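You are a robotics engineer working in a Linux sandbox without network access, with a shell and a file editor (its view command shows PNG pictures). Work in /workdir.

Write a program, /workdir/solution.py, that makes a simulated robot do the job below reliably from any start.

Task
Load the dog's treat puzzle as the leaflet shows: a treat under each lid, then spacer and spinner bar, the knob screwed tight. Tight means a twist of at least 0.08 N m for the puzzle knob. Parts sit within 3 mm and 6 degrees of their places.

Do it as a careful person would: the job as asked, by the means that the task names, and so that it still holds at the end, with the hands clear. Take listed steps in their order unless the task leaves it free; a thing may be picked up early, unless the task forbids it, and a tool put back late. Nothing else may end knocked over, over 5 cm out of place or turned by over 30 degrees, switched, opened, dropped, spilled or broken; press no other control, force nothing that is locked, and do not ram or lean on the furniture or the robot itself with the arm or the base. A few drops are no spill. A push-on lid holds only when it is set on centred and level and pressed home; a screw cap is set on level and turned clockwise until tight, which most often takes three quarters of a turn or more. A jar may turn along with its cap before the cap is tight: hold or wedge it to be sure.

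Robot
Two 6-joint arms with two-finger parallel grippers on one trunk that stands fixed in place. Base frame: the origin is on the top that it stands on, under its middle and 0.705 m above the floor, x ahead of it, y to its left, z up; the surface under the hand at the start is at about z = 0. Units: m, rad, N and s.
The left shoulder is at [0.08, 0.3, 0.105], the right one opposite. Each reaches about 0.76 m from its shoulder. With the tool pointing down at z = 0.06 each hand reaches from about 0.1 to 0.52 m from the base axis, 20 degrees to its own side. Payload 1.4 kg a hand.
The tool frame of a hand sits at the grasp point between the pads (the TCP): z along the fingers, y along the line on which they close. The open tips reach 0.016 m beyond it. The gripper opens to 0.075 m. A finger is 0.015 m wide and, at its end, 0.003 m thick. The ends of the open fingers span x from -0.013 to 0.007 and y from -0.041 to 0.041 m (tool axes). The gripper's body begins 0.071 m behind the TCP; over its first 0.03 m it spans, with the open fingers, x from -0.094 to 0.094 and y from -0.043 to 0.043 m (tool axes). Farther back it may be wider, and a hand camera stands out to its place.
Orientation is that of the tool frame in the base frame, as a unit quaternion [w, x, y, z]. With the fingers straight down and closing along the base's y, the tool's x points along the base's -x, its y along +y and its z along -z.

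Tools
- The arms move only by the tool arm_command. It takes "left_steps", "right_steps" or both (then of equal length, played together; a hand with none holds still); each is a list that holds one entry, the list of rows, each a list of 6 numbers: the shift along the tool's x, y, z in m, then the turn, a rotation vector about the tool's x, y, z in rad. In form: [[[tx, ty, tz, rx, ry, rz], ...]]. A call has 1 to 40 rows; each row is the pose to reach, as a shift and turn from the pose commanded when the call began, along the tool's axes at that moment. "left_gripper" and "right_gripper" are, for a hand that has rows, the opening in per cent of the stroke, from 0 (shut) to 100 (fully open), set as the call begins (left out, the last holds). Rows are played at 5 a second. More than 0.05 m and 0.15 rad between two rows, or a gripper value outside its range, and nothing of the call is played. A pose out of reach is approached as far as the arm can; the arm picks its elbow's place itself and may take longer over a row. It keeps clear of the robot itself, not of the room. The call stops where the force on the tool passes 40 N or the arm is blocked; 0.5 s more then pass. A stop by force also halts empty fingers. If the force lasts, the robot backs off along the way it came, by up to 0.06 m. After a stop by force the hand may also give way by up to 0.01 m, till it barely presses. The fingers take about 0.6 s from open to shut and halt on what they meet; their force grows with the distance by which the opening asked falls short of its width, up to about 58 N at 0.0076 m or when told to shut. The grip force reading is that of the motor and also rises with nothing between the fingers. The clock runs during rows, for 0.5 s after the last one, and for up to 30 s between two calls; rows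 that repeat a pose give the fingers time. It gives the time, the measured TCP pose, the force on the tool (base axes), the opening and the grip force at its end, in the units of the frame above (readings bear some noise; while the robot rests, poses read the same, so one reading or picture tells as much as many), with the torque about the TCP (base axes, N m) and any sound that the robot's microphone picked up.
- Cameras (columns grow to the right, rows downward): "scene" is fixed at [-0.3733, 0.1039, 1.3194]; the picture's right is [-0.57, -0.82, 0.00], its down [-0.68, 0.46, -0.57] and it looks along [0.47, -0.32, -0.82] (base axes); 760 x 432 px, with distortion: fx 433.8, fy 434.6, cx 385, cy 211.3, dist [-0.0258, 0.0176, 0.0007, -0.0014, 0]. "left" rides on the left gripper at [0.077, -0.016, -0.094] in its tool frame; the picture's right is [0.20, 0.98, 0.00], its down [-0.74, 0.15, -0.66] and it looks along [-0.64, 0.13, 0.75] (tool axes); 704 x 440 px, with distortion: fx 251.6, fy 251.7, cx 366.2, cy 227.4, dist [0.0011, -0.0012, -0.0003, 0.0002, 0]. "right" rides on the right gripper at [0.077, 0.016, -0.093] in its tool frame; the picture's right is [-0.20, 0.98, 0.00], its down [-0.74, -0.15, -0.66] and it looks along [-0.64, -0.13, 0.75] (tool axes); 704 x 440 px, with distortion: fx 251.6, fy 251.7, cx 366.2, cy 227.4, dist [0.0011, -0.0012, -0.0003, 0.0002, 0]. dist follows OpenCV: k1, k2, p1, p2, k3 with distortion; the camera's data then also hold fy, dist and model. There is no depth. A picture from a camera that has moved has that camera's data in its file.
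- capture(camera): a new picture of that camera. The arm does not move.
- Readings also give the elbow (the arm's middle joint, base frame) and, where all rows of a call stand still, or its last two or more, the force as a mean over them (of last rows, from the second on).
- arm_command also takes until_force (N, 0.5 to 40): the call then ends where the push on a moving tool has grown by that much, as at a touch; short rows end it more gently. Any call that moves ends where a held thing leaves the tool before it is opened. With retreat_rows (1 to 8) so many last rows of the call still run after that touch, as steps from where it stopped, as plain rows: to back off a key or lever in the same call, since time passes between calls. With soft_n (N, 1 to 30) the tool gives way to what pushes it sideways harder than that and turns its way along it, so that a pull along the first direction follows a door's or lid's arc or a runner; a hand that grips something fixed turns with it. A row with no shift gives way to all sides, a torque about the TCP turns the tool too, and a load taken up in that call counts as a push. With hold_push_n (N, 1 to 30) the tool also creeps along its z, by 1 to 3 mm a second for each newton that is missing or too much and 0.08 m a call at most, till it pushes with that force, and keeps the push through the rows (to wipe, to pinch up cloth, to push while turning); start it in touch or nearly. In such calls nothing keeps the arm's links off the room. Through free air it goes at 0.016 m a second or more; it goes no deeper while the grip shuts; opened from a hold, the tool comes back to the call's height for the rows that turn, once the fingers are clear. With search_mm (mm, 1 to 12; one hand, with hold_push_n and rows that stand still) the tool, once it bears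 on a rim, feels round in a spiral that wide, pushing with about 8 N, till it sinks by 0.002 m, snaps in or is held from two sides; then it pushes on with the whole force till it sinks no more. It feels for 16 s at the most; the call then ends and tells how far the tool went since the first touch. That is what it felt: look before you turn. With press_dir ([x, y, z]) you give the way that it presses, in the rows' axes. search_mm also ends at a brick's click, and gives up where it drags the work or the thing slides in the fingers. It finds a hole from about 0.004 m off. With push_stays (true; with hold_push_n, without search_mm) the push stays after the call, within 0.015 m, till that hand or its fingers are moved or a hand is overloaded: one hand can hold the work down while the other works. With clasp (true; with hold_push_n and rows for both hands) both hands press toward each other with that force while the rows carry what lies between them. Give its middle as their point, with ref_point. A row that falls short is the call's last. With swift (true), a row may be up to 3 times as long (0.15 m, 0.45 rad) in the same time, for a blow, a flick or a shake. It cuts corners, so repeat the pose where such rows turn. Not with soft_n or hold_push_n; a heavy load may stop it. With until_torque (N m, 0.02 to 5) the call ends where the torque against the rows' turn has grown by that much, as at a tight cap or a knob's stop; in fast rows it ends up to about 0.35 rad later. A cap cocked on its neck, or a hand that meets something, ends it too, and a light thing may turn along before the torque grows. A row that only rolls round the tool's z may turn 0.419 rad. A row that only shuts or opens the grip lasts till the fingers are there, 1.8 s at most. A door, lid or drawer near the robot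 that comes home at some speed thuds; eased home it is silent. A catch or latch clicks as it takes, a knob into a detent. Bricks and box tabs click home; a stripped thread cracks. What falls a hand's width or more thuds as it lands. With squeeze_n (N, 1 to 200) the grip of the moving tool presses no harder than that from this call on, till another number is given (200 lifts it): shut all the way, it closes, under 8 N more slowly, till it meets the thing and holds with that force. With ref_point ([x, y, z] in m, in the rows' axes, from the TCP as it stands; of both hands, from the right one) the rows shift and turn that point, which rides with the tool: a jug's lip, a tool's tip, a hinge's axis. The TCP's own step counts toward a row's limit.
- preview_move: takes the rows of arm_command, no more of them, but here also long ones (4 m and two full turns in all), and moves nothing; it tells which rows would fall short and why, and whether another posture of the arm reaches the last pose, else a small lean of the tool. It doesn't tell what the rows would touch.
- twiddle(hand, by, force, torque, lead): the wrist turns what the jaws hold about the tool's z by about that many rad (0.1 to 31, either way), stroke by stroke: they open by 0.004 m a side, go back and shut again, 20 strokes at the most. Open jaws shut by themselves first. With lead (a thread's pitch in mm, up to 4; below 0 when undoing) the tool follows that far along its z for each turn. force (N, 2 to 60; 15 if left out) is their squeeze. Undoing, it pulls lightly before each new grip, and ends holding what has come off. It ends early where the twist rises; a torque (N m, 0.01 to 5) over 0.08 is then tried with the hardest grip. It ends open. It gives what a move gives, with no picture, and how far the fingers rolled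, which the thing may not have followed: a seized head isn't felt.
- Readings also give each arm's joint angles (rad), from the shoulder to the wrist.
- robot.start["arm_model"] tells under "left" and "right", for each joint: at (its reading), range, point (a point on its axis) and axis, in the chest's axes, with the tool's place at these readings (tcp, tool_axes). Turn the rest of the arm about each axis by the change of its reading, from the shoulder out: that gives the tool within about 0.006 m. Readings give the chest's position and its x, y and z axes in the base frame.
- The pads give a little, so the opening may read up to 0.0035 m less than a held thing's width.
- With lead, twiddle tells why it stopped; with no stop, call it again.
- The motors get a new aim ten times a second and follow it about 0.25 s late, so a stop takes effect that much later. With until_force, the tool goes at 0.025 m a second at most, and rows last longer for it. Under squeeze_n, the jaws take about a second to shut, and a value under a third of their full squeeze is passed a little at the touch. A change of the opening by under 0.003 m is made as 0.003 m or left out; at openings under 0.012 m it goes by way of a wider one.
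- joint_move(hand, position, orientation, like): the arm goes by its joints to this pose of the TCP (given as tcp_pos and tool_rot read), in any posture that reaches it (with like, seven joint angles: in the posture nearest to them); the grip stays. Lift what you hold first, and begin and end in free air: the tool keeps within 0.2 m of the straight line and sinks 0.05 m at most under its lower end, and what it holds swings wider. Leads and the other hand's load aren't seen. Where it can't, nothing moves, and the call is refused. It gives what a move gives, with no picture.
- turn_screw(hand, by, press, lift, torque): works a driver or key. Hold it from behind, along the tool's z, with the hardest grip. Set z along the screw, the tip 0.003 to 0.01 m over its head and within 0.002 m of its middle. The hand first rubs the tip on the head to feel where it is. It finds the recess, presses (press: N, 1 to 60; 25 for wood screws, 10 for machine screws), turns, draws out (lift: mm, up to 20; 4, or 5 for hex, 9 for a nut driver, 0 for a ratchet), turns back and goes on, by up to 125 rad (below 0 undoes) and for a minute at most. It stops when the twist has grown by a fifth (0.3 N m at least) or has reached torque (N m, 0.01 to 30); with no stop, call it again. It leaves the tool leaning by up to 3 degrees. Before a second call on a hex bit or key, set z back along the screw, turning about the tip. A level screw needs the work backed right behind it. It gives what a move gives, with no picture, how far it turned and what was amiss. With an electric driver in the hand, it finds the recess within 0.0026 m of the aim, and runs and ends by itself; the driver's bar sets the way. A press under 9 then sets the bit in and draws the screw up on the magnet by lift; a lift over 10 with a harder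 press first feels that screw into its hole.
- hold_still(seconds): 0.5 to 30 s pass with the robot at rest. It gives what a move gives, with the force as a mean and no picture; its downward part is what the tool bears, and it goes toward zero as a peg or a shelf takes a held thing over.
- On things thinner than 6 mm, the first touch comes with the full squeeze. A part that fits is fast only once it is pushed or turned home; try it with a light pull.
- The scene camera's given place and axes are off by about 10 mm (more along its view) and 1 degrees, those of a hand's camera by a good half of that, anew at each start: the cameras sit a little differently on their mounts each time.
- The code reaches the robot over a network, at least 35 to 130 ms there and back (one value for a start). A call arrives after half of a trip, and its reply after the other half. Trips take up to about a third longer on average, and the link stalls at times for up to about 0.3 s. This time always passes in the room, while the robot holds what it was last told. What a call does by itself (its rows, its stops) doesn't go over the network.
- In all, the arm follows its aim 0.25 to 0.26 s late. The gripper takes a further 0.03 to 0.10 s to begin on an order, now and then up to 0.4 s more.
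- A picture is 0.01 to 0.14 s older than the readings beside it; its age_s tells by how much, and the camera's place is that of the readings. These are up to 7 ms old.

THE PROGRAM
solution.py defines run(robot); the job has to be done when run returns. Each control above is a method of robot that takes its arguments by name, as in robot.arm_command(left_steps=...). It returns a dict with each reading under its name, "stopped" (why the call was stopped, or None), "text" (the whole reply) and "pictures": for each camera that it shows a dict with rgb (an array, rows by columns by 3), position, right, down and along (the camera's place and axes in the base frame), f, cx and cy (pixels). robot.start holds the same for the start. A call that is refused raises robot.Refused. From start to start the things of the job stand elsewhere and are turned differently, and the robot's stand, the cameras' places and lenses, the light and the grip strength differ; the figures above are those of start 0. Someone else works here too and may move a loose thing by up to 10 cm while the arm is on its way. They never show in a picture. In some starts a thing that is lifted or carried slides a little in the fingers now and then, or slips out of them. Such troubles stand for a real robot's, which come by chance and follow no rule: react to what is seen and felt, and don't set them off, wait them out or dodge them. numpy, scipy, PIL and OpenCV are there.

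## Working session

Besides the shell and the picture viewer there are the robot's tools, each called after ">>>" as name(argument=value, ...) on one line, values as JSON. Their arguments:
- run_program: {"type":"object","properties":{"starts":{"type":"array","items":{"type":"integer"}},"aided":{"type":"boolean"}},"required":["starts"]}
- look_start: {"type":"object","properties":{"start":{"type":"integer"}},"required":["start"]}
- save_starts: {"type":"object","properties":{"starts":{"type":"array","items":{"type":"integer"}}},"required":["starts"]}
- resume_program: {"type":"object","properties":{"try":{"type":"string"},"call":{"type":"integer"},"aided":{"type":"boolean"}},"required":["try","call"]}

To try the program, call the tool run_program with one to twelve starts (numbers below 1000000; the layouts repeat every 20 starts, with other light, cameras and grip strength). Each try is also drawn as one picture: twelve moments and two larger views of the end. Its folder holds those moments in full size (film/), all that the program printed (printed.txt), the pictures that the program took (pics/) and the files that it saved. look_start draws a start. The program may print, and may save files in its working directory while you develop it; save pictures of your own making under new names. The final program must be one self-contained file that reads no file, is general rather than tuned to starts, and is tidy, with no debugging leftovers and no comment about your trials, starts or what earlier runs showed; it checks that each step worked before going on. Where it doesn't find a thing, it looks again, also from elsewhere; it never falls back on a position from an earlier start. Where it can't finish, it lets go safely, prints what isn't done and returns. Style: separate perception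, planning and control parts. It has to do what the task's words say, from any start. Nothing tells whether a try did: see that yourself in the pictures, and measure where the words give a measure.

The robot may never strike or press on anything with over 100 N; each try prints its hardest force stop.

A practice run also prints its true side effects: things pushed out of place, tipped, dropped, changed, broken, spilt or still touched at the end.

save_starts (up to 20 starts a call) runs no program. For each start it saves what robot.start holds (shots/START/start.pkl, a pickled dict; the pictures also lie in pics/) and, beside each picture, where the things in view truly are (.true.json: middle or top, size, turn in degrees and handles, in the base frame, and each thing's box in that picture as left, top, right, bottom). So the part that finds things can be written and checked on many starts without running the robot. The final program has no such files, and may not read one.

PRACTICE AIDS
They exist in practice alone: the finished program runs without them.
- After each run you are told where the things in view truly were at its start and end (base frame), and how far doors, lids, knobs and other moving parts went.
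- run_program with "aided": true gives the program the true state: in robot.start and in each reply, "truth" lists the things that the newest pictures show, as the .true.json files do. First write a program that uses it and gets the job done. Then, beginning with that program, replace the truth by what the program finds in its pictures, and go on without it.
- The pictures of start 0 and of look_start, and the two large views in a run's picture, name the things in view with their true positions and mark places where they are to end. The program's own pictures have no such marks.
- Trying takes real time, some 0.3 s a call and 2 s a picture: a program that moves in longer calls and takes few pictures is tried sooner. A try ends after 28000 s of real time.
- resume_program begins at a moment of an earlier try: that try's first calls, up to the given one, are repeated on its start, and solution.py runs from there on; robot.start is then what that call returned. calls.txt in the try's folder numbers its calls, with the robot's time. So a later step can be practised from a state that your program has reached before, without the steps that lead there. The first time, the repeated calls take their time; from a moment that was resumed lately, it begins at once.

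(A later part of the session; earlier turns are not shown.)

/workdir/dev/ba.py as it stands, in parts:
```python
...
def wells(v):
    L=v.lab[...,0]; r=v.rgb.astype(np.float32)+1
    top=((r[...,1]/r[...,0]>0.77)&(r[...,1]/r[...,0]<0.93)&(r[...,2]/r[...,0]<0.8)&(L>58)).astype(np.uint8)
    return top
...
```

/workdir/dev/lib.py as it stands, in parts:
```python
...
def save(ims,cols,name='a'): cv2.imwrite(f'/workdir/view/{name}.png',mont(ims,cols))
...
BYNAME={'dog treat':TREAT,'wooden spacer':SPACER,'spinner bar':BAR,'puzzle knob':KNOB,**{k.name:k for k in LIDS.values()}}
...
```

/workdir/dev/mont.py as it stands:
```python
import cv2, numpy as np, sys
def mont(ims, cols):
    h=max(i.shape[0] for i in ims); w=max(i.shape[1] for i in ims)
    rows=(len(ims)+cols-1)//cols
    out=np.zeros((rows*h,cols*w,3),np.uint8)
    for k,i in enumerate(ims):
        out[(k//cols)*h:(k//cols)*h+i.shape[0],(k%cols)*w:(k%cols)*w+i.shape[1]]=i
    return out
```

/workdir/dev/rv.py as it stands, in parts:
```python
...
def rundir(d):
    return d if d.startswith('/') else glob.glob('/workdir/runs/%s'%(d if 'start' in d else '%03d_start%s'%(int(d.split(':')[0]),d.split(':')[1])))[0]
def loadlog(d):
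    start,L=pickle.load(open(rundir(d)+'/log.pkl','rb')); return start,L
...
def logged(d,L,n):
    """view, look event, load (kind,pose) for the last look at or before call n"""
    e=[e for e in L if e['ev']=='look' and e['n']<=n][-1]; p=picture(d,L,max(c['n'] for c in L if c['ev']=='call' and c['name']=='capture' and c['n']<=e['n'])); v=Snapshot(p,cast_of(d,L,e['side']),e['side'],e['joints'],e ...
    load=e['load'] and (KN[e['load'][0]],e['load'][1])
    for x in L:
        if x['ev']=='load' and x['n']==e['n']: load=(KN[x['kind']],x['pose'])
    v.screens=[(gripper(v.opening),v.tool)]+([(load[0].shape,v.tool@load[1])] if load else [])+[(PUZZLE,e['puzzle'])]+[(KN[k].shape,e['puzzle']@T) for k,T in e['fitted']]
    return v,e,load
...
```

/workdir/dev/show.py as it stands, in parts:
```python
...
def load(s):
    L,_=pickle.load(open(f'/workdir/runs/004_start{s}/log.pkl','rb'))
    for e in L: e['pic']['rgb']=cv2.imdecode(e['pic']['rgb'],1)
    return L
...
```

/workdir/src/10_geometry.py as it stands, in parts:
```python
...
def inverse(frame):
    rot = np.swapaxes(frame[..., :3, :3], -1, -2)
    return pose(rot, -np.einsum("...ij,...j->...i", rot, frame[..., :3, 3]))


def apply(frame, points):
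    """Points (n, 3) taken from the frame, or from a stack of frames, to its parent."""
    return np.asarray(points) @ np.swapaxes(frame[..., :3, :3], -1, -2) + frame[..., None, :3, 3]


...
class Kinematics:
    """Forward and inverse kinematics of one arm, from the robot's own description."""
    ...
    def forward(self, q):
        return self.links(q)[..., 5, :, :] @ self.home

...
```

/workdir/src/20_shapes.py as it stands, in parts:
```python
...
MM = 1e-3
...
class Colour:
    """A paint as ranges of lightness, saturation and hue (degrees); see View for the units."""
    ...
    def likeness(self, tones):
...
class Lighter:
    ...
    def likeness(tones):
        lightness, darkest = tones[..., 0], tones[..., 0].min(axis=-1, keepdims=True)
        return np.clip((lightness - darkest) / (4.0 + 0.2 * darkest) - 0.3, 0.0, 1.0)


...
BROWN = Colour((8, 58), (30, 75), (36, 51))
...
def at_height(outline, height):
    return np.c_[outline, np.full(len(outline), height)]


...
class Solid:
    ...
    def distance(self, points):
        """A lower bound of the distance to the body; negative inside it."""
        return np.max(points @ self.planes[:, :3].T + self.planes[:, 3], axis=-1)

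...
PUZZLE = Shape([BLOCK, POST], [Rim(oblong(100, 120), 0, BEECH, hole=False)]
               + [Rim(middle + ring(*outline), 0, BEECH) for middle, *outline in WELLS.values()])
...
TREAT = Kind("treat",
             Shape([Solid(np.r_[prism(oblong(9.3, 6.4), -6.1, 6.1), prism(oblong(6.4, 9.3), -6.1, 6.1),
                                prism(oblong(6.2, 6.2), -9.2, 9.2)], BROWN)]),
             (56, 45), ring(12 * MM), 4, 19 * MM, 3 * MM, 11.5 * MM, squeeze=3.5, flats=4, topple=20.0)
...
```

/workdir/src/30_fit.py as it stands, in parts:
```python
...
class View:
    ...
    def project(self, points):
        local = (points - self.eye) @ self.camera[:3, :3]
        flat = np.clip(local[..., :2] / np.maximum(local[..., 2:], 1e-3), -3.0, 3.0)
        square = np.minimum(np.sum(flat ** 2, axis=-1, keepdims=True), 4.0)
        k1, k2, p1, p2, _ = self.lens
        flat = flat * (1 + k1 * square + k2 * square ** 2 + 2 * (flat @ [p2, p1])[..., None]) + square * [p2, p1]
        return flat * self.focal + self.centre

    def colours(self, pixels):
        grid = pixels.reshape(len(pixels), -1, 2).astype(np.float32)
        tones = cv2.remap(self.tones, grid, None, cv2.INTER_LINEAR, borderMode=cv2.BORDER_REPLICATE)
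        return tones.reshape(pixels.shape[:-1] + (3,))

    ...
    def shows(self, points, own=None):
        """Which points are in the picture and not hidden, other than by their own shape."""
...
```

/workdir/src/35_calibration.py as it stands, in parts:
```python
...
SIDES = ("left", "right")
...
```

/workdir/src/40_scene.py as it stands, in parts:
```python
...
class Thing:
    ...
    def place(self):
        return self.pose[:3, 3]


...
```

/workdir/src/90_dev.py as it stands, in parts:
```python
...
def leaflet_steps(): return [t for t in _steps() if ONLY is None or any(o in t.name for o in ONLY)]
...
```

```bash
cd /workdir/dev && cat > an13.py <<'E'
from rv import *
d=sys.argv[1]; a,b=int(sys.argv[2]),int(sys.argv[3]); start,L=loadlog(d); K={s:Kinematics(start,s) for s in SIDES}
np.set_printoptions(precision=1,suppress=True,linewidth=200,floatmode='fixed',sign=' ')
ref=None;last=None
for e in L:
    if not a<=e['n']<=b: continue
    if e['ev']=='call' and e['name']!='capture' and 'right_tcp_pos' in e['reply']: R=e['reply']
    if e['ev']=='follow':
        s=e['side']; ref=e['goal'] if ref is None else ref
        ja=np.array(R[s+'_joint angles'])[Kinematics.JOINTS]
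        print(e['n'],'move goal',(e['goal']-ref)*1e3,'miss',(e['got']-e['goal'])*1e3,'tcp miss',(K[s].forward(e['got'])-K[s].forward(e['goal']))[:3,3]*1e3,'lead',np.diff(e['leads'],axis=0)[0]*500)
    if e['ev']=='look' and ref is not None: print(e['n'],'look jnts',(e['joints']-ref)*1e3,'trim',e['trim']*1e3)
E
python an13.py 8:11 51 87
```

```text
51 move goal [ 0.0  0.0  0.0  0.0  0.0  0.0] miss [-3.9  1.7  1.1  1.1 -1.2 -0.3] tcp miss [ 0.5 -1.2 -0.8] lead [  4.3  12.6  10.2   9.4   5.2   6.5]
52 look jnts [-3.9  1.7  3.8  0.4 -2.4  0.3] trim [ 0.2  1.8 -1.2 -0.4 -0.4 -0.8]
53 move goal [  3.4  -6.8  43.0 -35.5   7.4   4.1] miss [-4.8  3.3  2.4  1.0 -3.9 -3.9] tcp miss [ 0.3 -1.4 -1.6] lead [  5.8  13.6   9.5   9.7   6.4   6.6]
54 move goal [  3.4  -6.8  43.0 -35.5   7.4   4.1] miss [-3.4  0.7  1.4  1.0 -3.9 -2.5] tcp miss [ 0.1 -0.8 -0.6] lead [  6.8  13.8   9.9   9.7   7.7   6.6]
55 move goal [  3.4  -6.8  43.0 -35.5   7.4   4.1] miss [-1.7  0.7 -1.5  2.0 -2.4 -2.5] tcp miss [ 0.1 -0.3  0.1] lead [  7.3  13.8   9.5   9.7   8.4   6.6]
56 look jnts [  2.0  -6.4  45.5 -37.0   5.9   1.6] trim [ 0.1  0.7 -1.4  0.6  1.3 -0.9]
57 move goal [  5.2  -5.4  43.5 -36.3   8.3   4.2] miss [-2.1 -1.3  0.9 -0.6 -0.0 -2.7] tcp miss [ 0.5 -0.7  0.2] lead [  7.9  13.8   9.8   9.7   8.4   6.6]
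58 move goal [  5.2  -5.4  43.5 -36.3   8.3   4.2] miss [-1.3 -1.3  0.5 -0.4  0.0 -2.7] tcp miss [ 0.4 -0.5  0.3] lead [  8.3  13.8   9.8   9.7   8.4   6.6]
59 move goal [  5.2  -5.4  43.5 -36.3   8.3   4.2] miss [ 3.9 -1.3 -0.4  0.1  2.3 -1.1] tcp miss [-0.6  0.7  0.5] lead [  7.1  13.8   9.8   9.7   8.4   6.6]
60 look jnts [  9.1  -7.0  45.1 -37.4  10.7   3.1] trim [ 0.3  0.7 -0.9 -0.0 -0.7 -1.2]
61 move goal [  5.6  -5.8  43.7 -36.1  12.0   4.8] miss [ 1.8 -1.2 -3.0  2.1 -1.4 -1.6] tcp miss [-0.5  0.7  1.1] lead [  7.6  13.8   8.9   9.0   8.4   6.6]
62 move goal [  5.6  -5.8  43.7 -36.1  12.0   4.8] miss [ 1.8 -0.6 -3.0  2.1 -0.0 -2.9] tcp miss [-0.2  0.5  0.9] lead [  8.2  13.8  10.1  10.0   8.4   6.6]
63 move goal [  5.6  -5.8  43.7 -36.1  12.0   4.8] miss [-0.5 -1.7  1.4 -4.0 -0.0 -2.6] tcp miss [ 0.7  0.2  0.2] lead [  8.0  13.8   9.7   8.8   8.4   6.6]
64 look jnts [  5.1  -7.4  45.7 -41.2  12.2   2.6] trim [-2.9  1.0 -0.4 -0.1  1.5 -0.1]
65 move goal [ 10.0  -6.3  43.4 -36.0   9.9   3.6] miss [-1.1 -1.1 -2.9  0.1  1.2 -1.0] tcp miss [ 0.9 -0.1  1.0] lead [  8.3  13.8   8.9   8.7   8.7   6.6]
66 move goal [ 10.0  -6.3  43.4 -36.0   9.9   3.6] miss [ 0.7 -0.4  2.1  1.1  1.2 -0.7] tcp miss [-0.6 -0.5 -0.4] lead [  8.1  13.8   8.2   8.7   8.7   6.6]
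67 move goal [ 10.0  -6.3  43.4 -36.0   9.9   3.6] miss [ 0.7 -1.8  0.7 -1.6  1.2 -0.6] tcp miss [ 0.1  0.1  0.4] lead [  8.1  13.8   8.5   8.7   8.7   6.6]
68 look jnts [ 10.8  -8.1  44.1 -38.1  11.1   3.0] trim [ 1.7  1.3 -1.3  0.2 -0.8 -1.1]
69 move goal [  5.3  -8.6  46.7 -38.0  13.0   4.9] miss [ 2.0  1.6 -4.4  1.6  1.7 -1.9] tcp miss [ 0.2  0.7  0.5] lead [  8.7  13.8  10.3   8.7   8.2   6.6]
70 move goal [  5.3  -8.6  46.7 -38.0  13.0   4.9] miss [ 0.1  0.3  0.2  1.3  0.7 -2.5] tcp miss [-0.1 -0.4 -0.1] lead [  8.7  13.8  10.2   9.1   8.4   6.6]
71 move goal [   5.8  -13.6  123.3 -109.6   13.0    5.3] miss [ -0.4 -28.0 -14.8  21.1   0.6  -3.0] tcp miss [-1.3 -1.7 13.1] lead [  8.7  13.8  10.2   9.1   8.4   6.6]
72 look jnts [  5.4 -42.2 111.0 -90.4  13.1   2.3] trim [-2.6 -0.8 -0.9  1.1  0.2  0.3]
73 move goal [  5.2 -40.7  93.0 -73.9  13.1   2.1] miss [-0.0 -2.1  5.2  0.8 -1.1 -0.6] tcp miss [-1.1 -0.9 -0.5] lead [  8.7  13.8  10.2   9.1   8.4   6.6]
74 look jnts [  5.2 -43.2  98.5 -73.1  12.0   1.8] trim [-2.3  0.1 -0.4  0.5  0.9  0.6]
75 move goal [ 10.6  -7.2  46.1 -39.0  12.3   2.9] miss [ 1.1 -4.7  2.2 -5.1 -1.5 -1.1] tcp miss [ 0.1  0.9  1.0] lead [  8.1  15.2  10.8  10.7   8.2   6.6]
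76 move goal [ 10.6  -7.2  46.1 -39.0  12.3   2.9] miss [ 1.1 -0.4  0.0  3.0  1.3 -0.6] tcp miss [-0.6 -0.4  0.2] lead [  8.4  15.3  10.8   9.8   7.8   6.6]
77 move goal [ 10.6  -7.2  46.1 -39.0  12.3   2.9] miss [ 0.4 -0.1 -0.4  3.0  1.3  0.5] tcp miss [-0.5 -0.5  0.2] lead [  8.5  15.3  10.8  11.2   7.8   6.6]
78 look jnts [ 10.0  -7.8  49.4 -38.9  14.9   4.1] trim [-2.6  0.7 -1.1 -0.3  1.1  0.6]
79 move goal [ 11.4  -7.1  46.0 -37.0  12.0   2.1] miss [ 2.7 -0.8  0.9 -1.9  2.9  2.0] tcp miss [-0.2  0.6  0.0] lead [  7.7  15.3  11.1  11.9   8.8   6.6]
80 move goal [ 11.4  -7.1  46.0 -37.0  12.0   2.1] miss [ 1.9 -0.8 -1.7  2.0  2.2  1.7] tcp miss [-0.4  0.2  0.7] lead [  8.2  15.3  11.1  11.3   9.4   6.6]
81 move goal [ 11.4  -7.1  46.0 -37.0  12.0   2.1] miss [ 0.1 -0.8 -1.7  2.0 -2.4  1.7] tcp miss [-0.5  0.3  0.7] lead [  8.3  15.3  12.0  12.4   8.7   6.6]
82 look jnts [ 11.5  -7.8  45.0 -35.8   9.6   4.1] trim [-2.2  0.6 -0.1 -0.5  0.7  0.3]
83 move goal [ 11.5  -6.2  43.9 -35.7  12.4   0.9] miss [ 0.0  5.1 -0.5 -0.0  0.0  3.2] tcp miss [ 0.1  0.3 -1.6] lead [  8.2  13.7  12.0  12.4   8.7   6.6]
84 move goal [ 11.5  -6.2  43.9 -35.7  12.4   0.9] miss [-0.1  4.6 -0.4 -0.0  0.5  2.8] tcp miss [ 0.1  0.1 -1.4] lead [  8.2  15.1  12.0  12.3   8.7   6.6]
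85 move goal [ 11.5  -6.2  43.9 -35.7  12.4   0.9] miss [-0.9  4.4 -0.4 -0.0  0.5  2.8] tcp miss [ 0.3 -0.1 -1.4] lead [  8.2  16.4  12.0  12.3   8.7   6.6]
86 look jnts [ 10.6  -2.2  44.9 -37.0  12.9   4.1] trim [-1.4  0.4 -1.2  0.9  0.3  0.1]
87 move goal [  11.5  -11.3  122.0 -108.9   12.9    1.3] miss [ -0.9  -6.9   9.0 -13.4   3.8   2.8] tcp miss [ 1.3  0.1 -0.1] lead [  8.2  16.4  12.0  12.3   8.7   6.6]
```

```bash
cd /workdir && grep -h "measured" runs/006_start*/printed.txt | awk '{print $4, $5, $6,$7,$8,$9,$10}' | grep treat | awk '{printf "%s/%s ", $3,$5}'; echo; for s in 0 3 5 7 14; do echo -n "6:$s "; grep "measured treat" runs/006_start$s/printed.txt | awk '{printf "%s ", $1}'; done; echo; grep -h "SETBACK\|GAVE\|OUT OF" runs/006_start*/printed.txt | cut -c10- | sed 's/^ *//' | sort | uniq -c | sort -rn | head -20
```

```text
0.42/1.00 0.52/1.00 0.45/1.00 0.47/1.00 0.48/1.00 0.42/1.00 0.37/1.00 0.53/1.00 0.43/1.00 0.39/1.00 0.46/1.00 0.81/1.00 0.46/1.00 0.64/1.00 0.51/1.00 0.71/1.00 0.37/1.00 0.43/1.00 0.47/1.00 0.42/1.00 0.48/1.00 0.41/1.00 0.60/1.00 0.39/1.00 0.44/1.00 0.46/1.00 0.45/1.00 0.44/1.00 0.44/1.00 0.35/1.00 0.38/1.00 0.52/1.00 
6:0 50 68 85 103 6:3 58 84 109 128 6:5 55 77 94 114 6:7 60 95 119 151 6:14 57 82 98 121 
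     11 SETBACK the knob looks different each time
      6 SETBACK the spinner bar cannot be fitted as it is held
      5 GAVE UP the knob would not go in its place
      2 SETBACK the treat is not where it was
      2 SETBACK the spacer is not where it was
      2 SETBACK the knob is not where it was
      2 SETBACK the hexagonal lid does not go in
      2 SETBACK the hand does not get to the knob
      2 SETBACK no grasp suits the knob
      2 GAVE UP no knob is to be found
      1 SETBACK the square lid does not go in
      1 SETBACK the spinner bar looks different each time
      1 SETBACK the spinner bar is not where it was
      1 SETBACK the spacer cannot be fitted as it is held
      1 SETBACK the round lid is not where it was
      1 SETBACK the puzzle is not where it was
      1 SETBACK the hand cannot get there
      1 SETBACK the fingers did not close on the treat
      1 SETBACK stopped in row 5 (right hand): the arm was blocked (forearm on something outside); the commanded pose is now the measured one
      1 SETBACK no grasp suits the spinner bar
```

```bash
cd /workdir/dev && python rv.py 6:0 50 68 85 103 6:3 58 84 109 128 6:7 60 95 119 151 -z 3 -r && python -c "
import cv2; a=cv2.imread('/workdir/view/a.png'); cv2.imwrite('/workdir/view/a.png',cv2.resize(a,None,fx=.7,fy=.7,interpolation=cv2.INTER_AREA))"
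```

```text
(no output)
```

View /workdir/view/a.png

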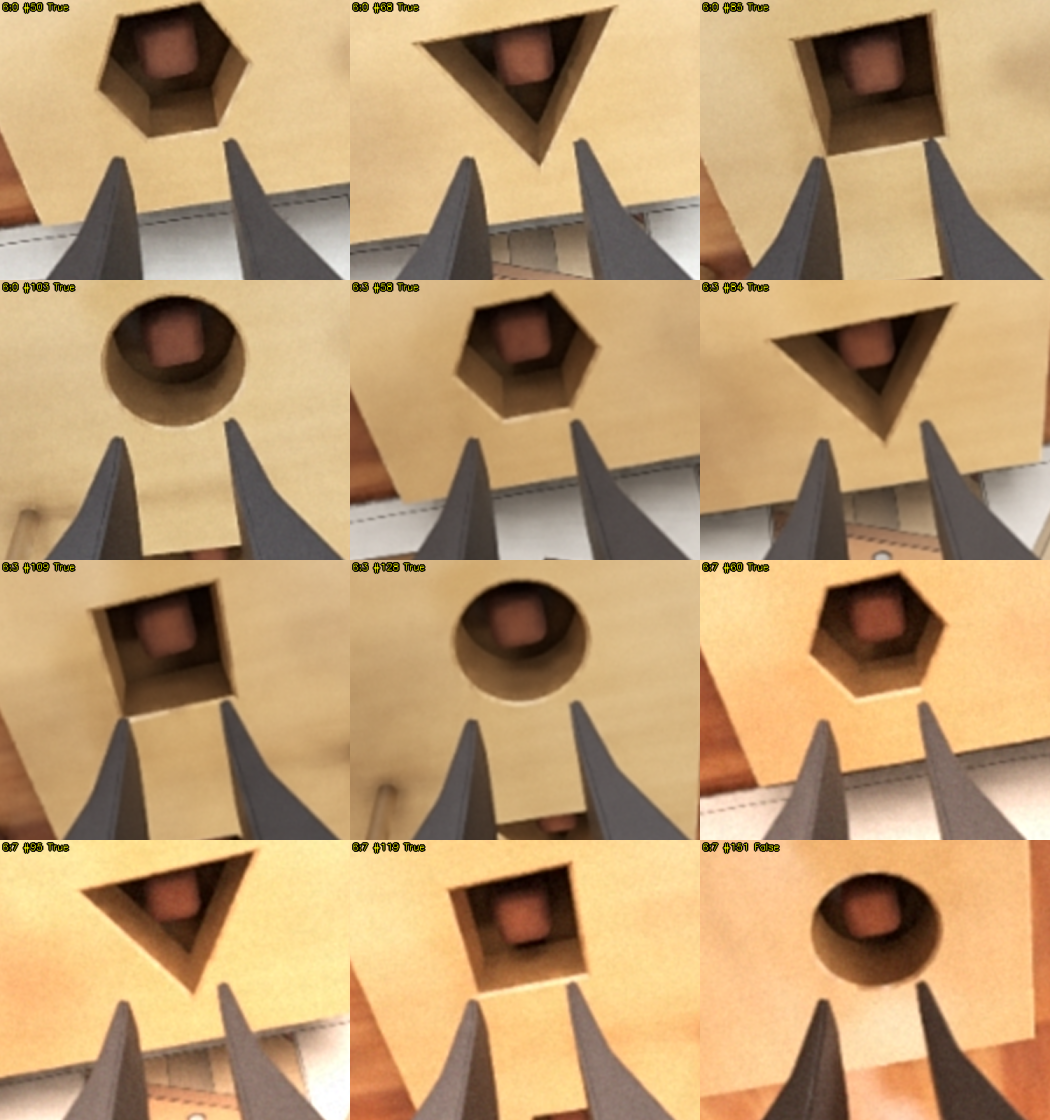

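```bash
cd /workdir/dev && cat > an14.py <<'E'
from rv import *
STEPS=leaflet_steps()[:4]
def area(v,puzzle,task,col):
    grid=task.place[:3,3]+at_height(np.mgrid[-.03:.03:.001,-.03:.03:.001].reshape(2,-1).T,TREAT.foot)
    eye=apply(inverse(puzzle),[v.eye])[0]
    mouth=grid+(eye-grid)*(grid[:,2:]/(grid[:,2:]-eye[2]))
    ok=(task.cavity.distance(grid)<-1*MM)&(task.cavity.distance(mouth)<-1*MM)
    pts=apply(puzzle,grid[ok])
    if len(pts)<50: return None
    ok=v.shows(pts,PUZZLE)
    if ok.mean()<.9: return None
    t=v.colours(v.project(pts[ok])); return ok.sum(),t
rows=[]
for s in (0,1,3,5,7,10,13,14):
    d='6:%d'%s; start,L=loadlog(d); txt=open(rundir(d)+'/printed.txt').read().split('\n')
    done=[int(l.split()[0]) for l in txt if 'measured treat' in l]
    for e in L:
        if e['ev']=='look' and e['located'] and e['n']<=done[-1]:
            v,_,_=logged(d,L,e['n'])
            for i,task in enumerate(STEPS):
                if np.linalg.norm((e['puzzle']@task.place)[:3,3]-v.eye)>.24: continue
                r=area(v,e['puzzle'],task,BROWN)
                if r and r[0]>300 and not (v.load and 0): rows.append((s,e['n'],i,e['n']>=done[i],e['n']==done[i],r[0],r[1]))
pickle.dump(rows,open('/tmp/wells.pkl','wb'))
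E
python an14.py; cat > an15.py <<'E'
from lib import *
rows=pickle.load(open('/tmp/wells.pkl','rb'))
for col in (BROWN,Colour((15,60),(30,75),(25,52)),Colour((20,60),(32,75),(25,50))):
  for name,sel in (('just filled',lambda r:r[4]),('filled',lambda r:r[3]),('empty',lambda r:not r[3])):
    a=np.array([(col.likeness(r[6])>.7).sum() for r in rows if sel(r)]); print(name,len(a),np.percentile(a,[0,5,25,50,75,95,100]))
for s in (0,1,3,5,7,10,13,14):
  for f in (1,0):
    t=np.concatenate([r[6] for r in rows if r[0]==s and (r[4] if f else not r[3])]); t=t[t[:,0]>20]; h=np.degrees(np.arctan2(t[:,2],t[:,1]))
    print(s,f,np.histogram(h,np.arange(25,95,5))[0]*100//len(t),end=' | ')
  print()
E
python an15.py
```

```text
just filled 31 [242.  306.  332.5 355.  373.  411.5 413. ]
filled 106 [ 34.    47.75 204.   264.5  340.75 382.75 413.  ]
empty 59 [ 0.   0.   0.   4.  16.5 50.  54. ]
just filled 31 [220.  264.  280.5 289.  299.5 316.  321. ]
filled 106 [ 36.    45.25 189.25 239.   284.5  306.75 321.  ]
empty 59 [0. 0. 0. 0. 0. 0. 1.]
just filled 31 [201.  206.  239.5 246.  255.5 275.  278. ]
filled 106 [ 26.    37.   164.25 203.   240.   268.25 278.  ]
empty 59 [0. 0. 0. 0. 0. 0. 0.]
0 1 [ 0  0  0  3 41  1  0 19 35  0  0  0  0] | 0 0 [ 0  0  0  0  0  0  4 75 19  0  0  0  0] | 
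1 1 [ 0  0  0  3 35  3  1 13 39  4  0  0  0] | 1 0 [ 0  0  0  0  0  0  1 52 40  2  1  0  0] | 
3 1 [ 0  0  0  0 41  1  0 15 40  0  0  0  0] | 3 0 [ 0  0  0  0  0  0  0 60 34  0  1  0  0] | 
5 1 [ 0  0  0  6 35  1  1 46  9  0  0  0  0] | 5 0 [ 0  0  0  0  0  0 13 74 10  0  0  0  0] | 
7 1 [ 0  0  0  2 32  3  2 28 30  0  0  0  0] | 7 0 [ 0  0  0  0  0  0 13 77  9  0  0  0  0] | 
10 1 [ 0  0  0  0 37  1  0 11 48  0  0  0  0] | 10 0 [ 0  0  0  0  0  0  0 62 37  0  0  0  0] | 
13 1 [ 0  0  0 24 37  0  0 21 15  0  0  0  0] | 13 0 [ 0  0  0  0  0  0 45 43  5  1  2  0  0] | 
14 1 [ 0  0  0  1 42  0  1 43 10  0  0  0  0] | 14 0 [ 0  0  0  0  0  0  9 69  7  4  2  1  1] | 
```

```bash
cd /workdir && for s in 0 1 10 13; do echo "--- $s"; grep -B4 -A1 "cannot be fitted" runs/006_start$s/printed.txt | cut -c1-150 | head -14; done; echo --- 5;  grep -B4 -A3 "no grasp suits the spinner" runs/006_start5/printed.txt | cut -c1-150; echo --- ; grep -B5 -A1 "puzzle is not\|forearm\|does not get to" runs/006_start{0,10,13}/printed.txt | cut -c11-170 | sed 's/printed.txt//'
```

```text
--- 0
327 483s   plan ('left', 6.0, 'lean', '[34.4]', '') [466.1 310.8 13.2] ev 0.64 err [3.1 1.8 -3.8] yaw [0.9] tilt 7/6
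330 492s   plan ('left', 4.7, 'lean', '[30.1]', '') [464.2 304.7 15.1] ev 0.64 err [1.2 -4.3 -1.9] yaw [-0.1] tilt 0/6
334 500s   grip w 25.5 f 20.8
336 501s   load True loc False hand [1.3 0.6 14.8] puz [138.8 489.7 15.1] tilt [4.3] w 25.0 err [3.1 -5.9 -4.8] yaw [0.2] tilt 4/6
336 501s SETBACK the spinner bar cannot be fitted as it is held
338 504s   set_down [380.0 400.0 9.3] [2.4]
--
344 513s   plan ('left', 10.3, 'lean', '[30.0]', '') [377.3 393.6 5.9] ev 0.49 err [5.3 0.6 -2.1] yaw [0.1] tilt 0/0
346 516s   plan ('left', 10.1, 'lean', '[30.0]', '') [379.2 392.6 6.0] ev 0.48 err [7.2 -0.4 -2.0] yaw [-0.2] tilt 0/0
350 523s   grip w 25.3 f 21.9
352 524s   load True loc False hand [6.3 0.4 11.3] puz [27.9 558.9 10.7] tilt [0.4] w 25.0 err [3.5 1.7 -3.0] yaw [0.2] tilt 0/0
352 524s SETBACK the spinner bar cannot be fitted as it is held
354 527s   set_down [360.0 240.0 15.4] [0.4]
--
--- 1
461 527s   plan ('left', 1.6, 'lean', '[12.0]', '') [467.6 392.0 14.4] ev 0.76 err [0.6 2.0 -2.6] yaw [0.0] tilt 0/0
468 535s   plan ('left', 1.1, 'lean', '[12.0]', '') [465.4 390.0 14.9] ev 0.78 err [-1.6 -0.0 -2.1] yaw [-0.1] tilt 0/0
472 541s   grip w 25.5 f 24.7
474 542s   load True loc 2 hand [1.0 0.5 13.1] puz [146.9 461.1 23.4] tilt [3.2] w 25.0 err [-1.8 -1.0 -3.0] yaw [-1.9] tilt 3/0
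474 542s SETBACK the spinner bar cannot be fitted as it is held
476 545s   set_down [340.0 280.0 19.3] [2.9]
--- 10
274 425s   plan ('left', 3.3, 'lean', '[24.0]', '') [446.5 210.4 14.7] ev 0.74 err [0.5 0.4 -2.3] yaw [0.2] tilt 0/0
276 430s   plan ('left', 2.9, 'lean', '[24.0]', '') [446.5 210.0 14.8] ev 0.77 err [0.5 0.0 -2.2] yaw [-0.1] tilt 0/0
281 438s   grip w 25.5 f 23.2
283 440s   load True loc 2 hand [2.4 0.5 12.7] puz [183.2 391.7 21.4] tilt [5.2] w 25.0 err [1.2 -2.6 -2.9] yaw [-2.8] tilt 5/0
283 440s SETBACK the spinner bar cannot be fitted as it is held
285 443s   set_down [320.0 200.0 16.5] [1.4]
--- 13
370 481s   plan ('right', 1.3, 'lean', '[18.0]', '') [320.0 -234.2 27.3] ev 0.77 err [-1.0 1.8 0.3] yaw - tilt 0/0
373 487s   plan ('right', 0.9, 'lean', '[18.0]', '') [326.9 -236.1 26.5] ev 0.68 err [5.9 -0.1 -0.5] yaw - tilt 0/0
376 492s   grip w 23.0 f 24.2
378 494s   load True loc False hand [1.7 -0.5 12.3] puz [45.3 -333.6 35.9] tilt [8.3] w 23.0 err [4.0 0.9 -2.6] yaw - tilt 8/0
378 494s SETBACK the spacer cannot be fitted as it is held
380 497s   set_down [360.0 -300.0 27.6] [3.5]
--- 5
321 451s == TASK spinner bar
321 451s   look_at [546.1 134.2 15.1] 0.18
324 458s   plan ('left', 8.3, 'lean', '[9.5]', 'relay') [543.6 136.1 14.8] ev 0.71 err [3.6 0.1 -2.2] yaw [0.4] tilt 0/0
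326 464s   plan None [543.0 136.4 6.6] ev 0.79 err [3.0 0.4 -10.4] yaw [-0.6] tilt 0/0
326 464s SETBACK no grasp suits the spinner bar
329 468s   look_at [438.1 228.1 15.1] 0.18
331 470s   look_at [369.7 -743.7 15.1] 0.18
334 479s   look_at [345.4 234.0 6.4] 0.18
---
tart0/-181 295s   look_at [322.5 244.0 26.3] 0.18
tart0/-184 301s   plan ('left', 3.3, 'lean', '[30.0]', '') [318.5 246.2 26.2] ev 0.69 err [1.5 2.2 -0.8] yaw [0.2] tilt 0/0
tart0/-186 304s   plan ('left', 2.9, 'lean', '[30.0]', '') [319.3 244.3 26.5] ev 0.67 err [2.3 0.3 -0.5] yaw [0.7] tilt 0/0
tart0/-191 312s   grip w 17.0 f 21.2
tart0/-193 313s   load True loc False hand [-0.8 -0.4 14.0] puz [-16.0 415.9 34.4] tilt [1.2] w 17.0 err [0.2 0.7 2.4] yaw [-0.2] tilt 1/0
tart0/:195 319s SETBACK the puzzle is not where it was
tart0/-197 322s   set_down [320.0 160.0 26.9] [1.1]

tart10/-311 478s   measured spinner bar sup 0.14 share 0.78 [1.2 0.1 -0.2] [-1.2 0.6 1.4] err [25.6 -6.7 27.8] yaw [-1.0] tilt 1/170 puzzle [266.3 -1
tart10/-311 478s == TASK knob
tart10/-311 478s   look_at [410.3 -636.5 15.8] 0.18
tart10/-314 487s   plan ('right', 8.0, 'lean', '[13.5]', 'relay') [413.1 -639.1 16.9] ev 0.63 err [-1.9 -4.1 3.9] yaw - tilt 53/51
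tart10/-316 490s   plan ('right', 7.5, 'lean', '[10.4]', 'relay') [414.3 -638.6 17.1] ev 0.55 err [-0.7 -3.6 4.1] yaw - tilt 56/51
tart10/:317 492s STOPPED arm_command stopped in row 5 (right hand): the arm was blocked (forearm on something outside); the commanded pose is now the
tart10/:317 492s SETBACK stopped in row 5 (right hand): the arm was blocked (forearm on something outside); the commanded pose is now the measured on
tart10/-320 496s   plan ('right', 7.6, 'lean', '[10.4]', 'relay') [414.3 -638.6 17.1] ev 0.55 err [-0.7 -3.6 4.1] yaw - tilt 56/51
tart10/-322 498s   plan ('right', 7.1, 'lean', '[9.0]', 'relay') [414.1 -640.1 17.2] ev 0.50 err [-0.9 -5.1 4.2] yaw - tilt 54/51
tart10/:326 504s SETBACK the hand does not get to the knob
tart10/-329 508s   plan ('right', 8.9, 'lean', '[29.4]', 'relay') [412.6 -639.9 16.1] ev 0.60 err [-2.4 -4.9 3.1] yaw - tilt 53/51

tart13/-470 603s == TASK knob
tart13/-470 603s   plan ('right', 6.3, 'lean', '[30.5]', 'relay') [278.2 -386.0 12.3] ev 0.60 err [6.2 -10.0 -4.7] yaw - tilt 48/0
tart13/-473 611s   plan ('right', 7.6, 'lean', '[12.0]', 'relay') [286.5 -383.9 13.6] ev 0.55 err [14.5 -7.9 -3.4] yaw - tilt 60/0
tart13/-475 615s   plan ('right', 3.4, 'lean', '[2.4]', 'relay') [272.9 -377.3 19.1] ev 0.76 err [0.9 -1.3 2.1] yaw - tilt 14/0
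tart13/-477 619s   plan ('right', 3.2, 'lean', '[9.4]', 'relay') [274.4 -377.6 19.9] ev 0.78 err [2.4 -1.6 2.9] yaw - tilt 21/0
tart13/:481 625s SETBACK the hand does not get to the knob
tart13/-484 629s   plan ('right', 6.0, 'lean', '[15.0]', 'relay') [286.2 -381.3 12.6] ev 0.64 err [14.2 -5.3 -4.4] yaw - tilt 55/0
```

```bash
cd /workdir/dev && ls ../runs/006_start10/film; python - <<'E'
from rv import *
d='6:10'; start,L=loadlog(d)
for e in L:
    if e['ev']=='call' and e['n'] in (315,317,325): r=e['reply']; print(e['n'],e['name'],{k[6:]:v for k,v in r.items() if k in('right_tcp_pos','right_joint angles','right_elbow','right_wrist_force')})
T={}
for e in L:
    if e['ev']=='call':
        for t in e['reply'].get('truth',[]): T.setdefault((t['name'],tuple(np.round(t['centre'],1))),t)
for t in T.values():
    if t['name'] not in BYNAME: print(t['name'],t['centre'],t['size'])
a=cv2.imread(glob.glob('/workdir/runs/006_start10/film/0[89]*')[0]); b=cv2.imread(glob.glob('/workdir/runs/006_start10/film/00*')[0])
v,e,_=logged(d,L,314)
ims=[cv2.resize(x,(880,500)) for x in (a,b,v.rgb[...,::-1],logged(d,L,316)[0].rgb[...,::-1])]
save(ims,2)
E
```

```text
00_0s.png
01_28s.png
02_57s.png
03_90s.png
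04_118s.png
05_149s.png
06_180s.png
07_228s.png
08_287s.png
09_358s.png
10_447s.png
11_553s.png
315 arm_command {'tcp_pos': [0.4017, -0.6402, 0.0805], 'wrist_force': [3.3, -3.7, 1.9], 'joint angles': [-0.857, 0.771, 0.0, 0.935, 1.182, 1.515, 0.654], 'elbow': [0.194, -0.4539, 0.294]}
317 arm_command {'tcp_pos': [0.4112, -0.6436, 0.055], 'wrist_force': [-0.3, -0.5, -0.1], 'joint angles': [-0.85, 0.901, 0.0, 0.806, 1.241, 1.511, 0.672], 'elbow': [0.21, -0.4698, 0.269]}
325 arm_command {'tcp_pos': [0.4244, -0.6555, 0.0446], 'wrist_force': [-2.3, 3.1, 1.5], 'joint angles': [-0.831, 0.881, 0.0, 0.881, 1.11, 1.571, 0.744], 'elbow': [0.2111, -0.4652, 0.2729]}
puzzle lid board [0.293, 0.186, 0.005] [0.245, 0.34, 0.009]
dog treat board [0.327, -0.505, 0.005] [0.245, 0.34, 0.009]
coffee pad [0.35, -0.725, 0.018] [0.039, 0.039, 0.012]Traceback (most recent call last):
  File "<stdin>", line 10, in <module>
KeyError: 'size'
```

View /workdir/view/a.png

```text
The path /workdir/view/a.png does not exist. Please provide a valid path.
```

```bash
cd /workdir/dev && python - <<'E'
from rv import *
d='6:10'; start,L=loadlog(d)
T={}
for e in L:
    if e['ev']=='call':
        for t in e['reply'].get('truth',[]): T.setdefault((t['name'],tuple(np.round(t['centre'],1))),t)
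for t in T.values():
    if t['name'] not in BYNAME: print(t['name'],t['centre'],t.get('size'))
a=cv2.imread(glob.glob('/workdir/runs/006_start10/film/11*')[0]); b=cv2.imread(glob.glob('/workdir/runs/006_start10/film/10*')[0])
v,e,_=logged(d,L,314)
ims=[cv2.resize(np.ascontiguousarray(x),(880,500)) for x in (a[30:250,280:660],b[30:250,280:660],v.rgb[...,::-1],logged(d,L,316)[0].rgb[...,::-1])]
save(ims,2)
E
```

```text
puzzle lid board [0.293, 0.186, 0.005] [0.245, 0.34, 0.009]
dog treat board [0.327, -0.505, 0.005] [0.245, 0.34, 0.009]
coffee pad [0.35, -0.725, 0.018] [0.039, 0.039, 0.012]
coffee mill drawer [0.218, -0.82, 0.032] None
coffee mill [0.24, -0.82, 0.083] [0.14, 0.14, 0.166]
treat puzzle [0.267, -0.16, 0.049] [0.24, 0.2, 0.097]
puzzle leaflet [0.489, -0.161, 0.133] [0.42, 0.193, 0.265]
coffee mill crank [0.24, -0.887, 0.198] None
teal gym shorts [0.02, -0.833, 0.035] None
coffee carafe [0.454, -0.777, 0.058] [0.157, 0.12, 0.116]
dining chair [0.612, -0.255, -0.289] [0.47, 0.525, 0.836]
coffee dripper [0.457, -0.778, 0.159] [0.143, 0.113, 0.086]
cup of coffee beans [0.31, -0.93, 0.035] [0.064, 0.062, 0.07]
```

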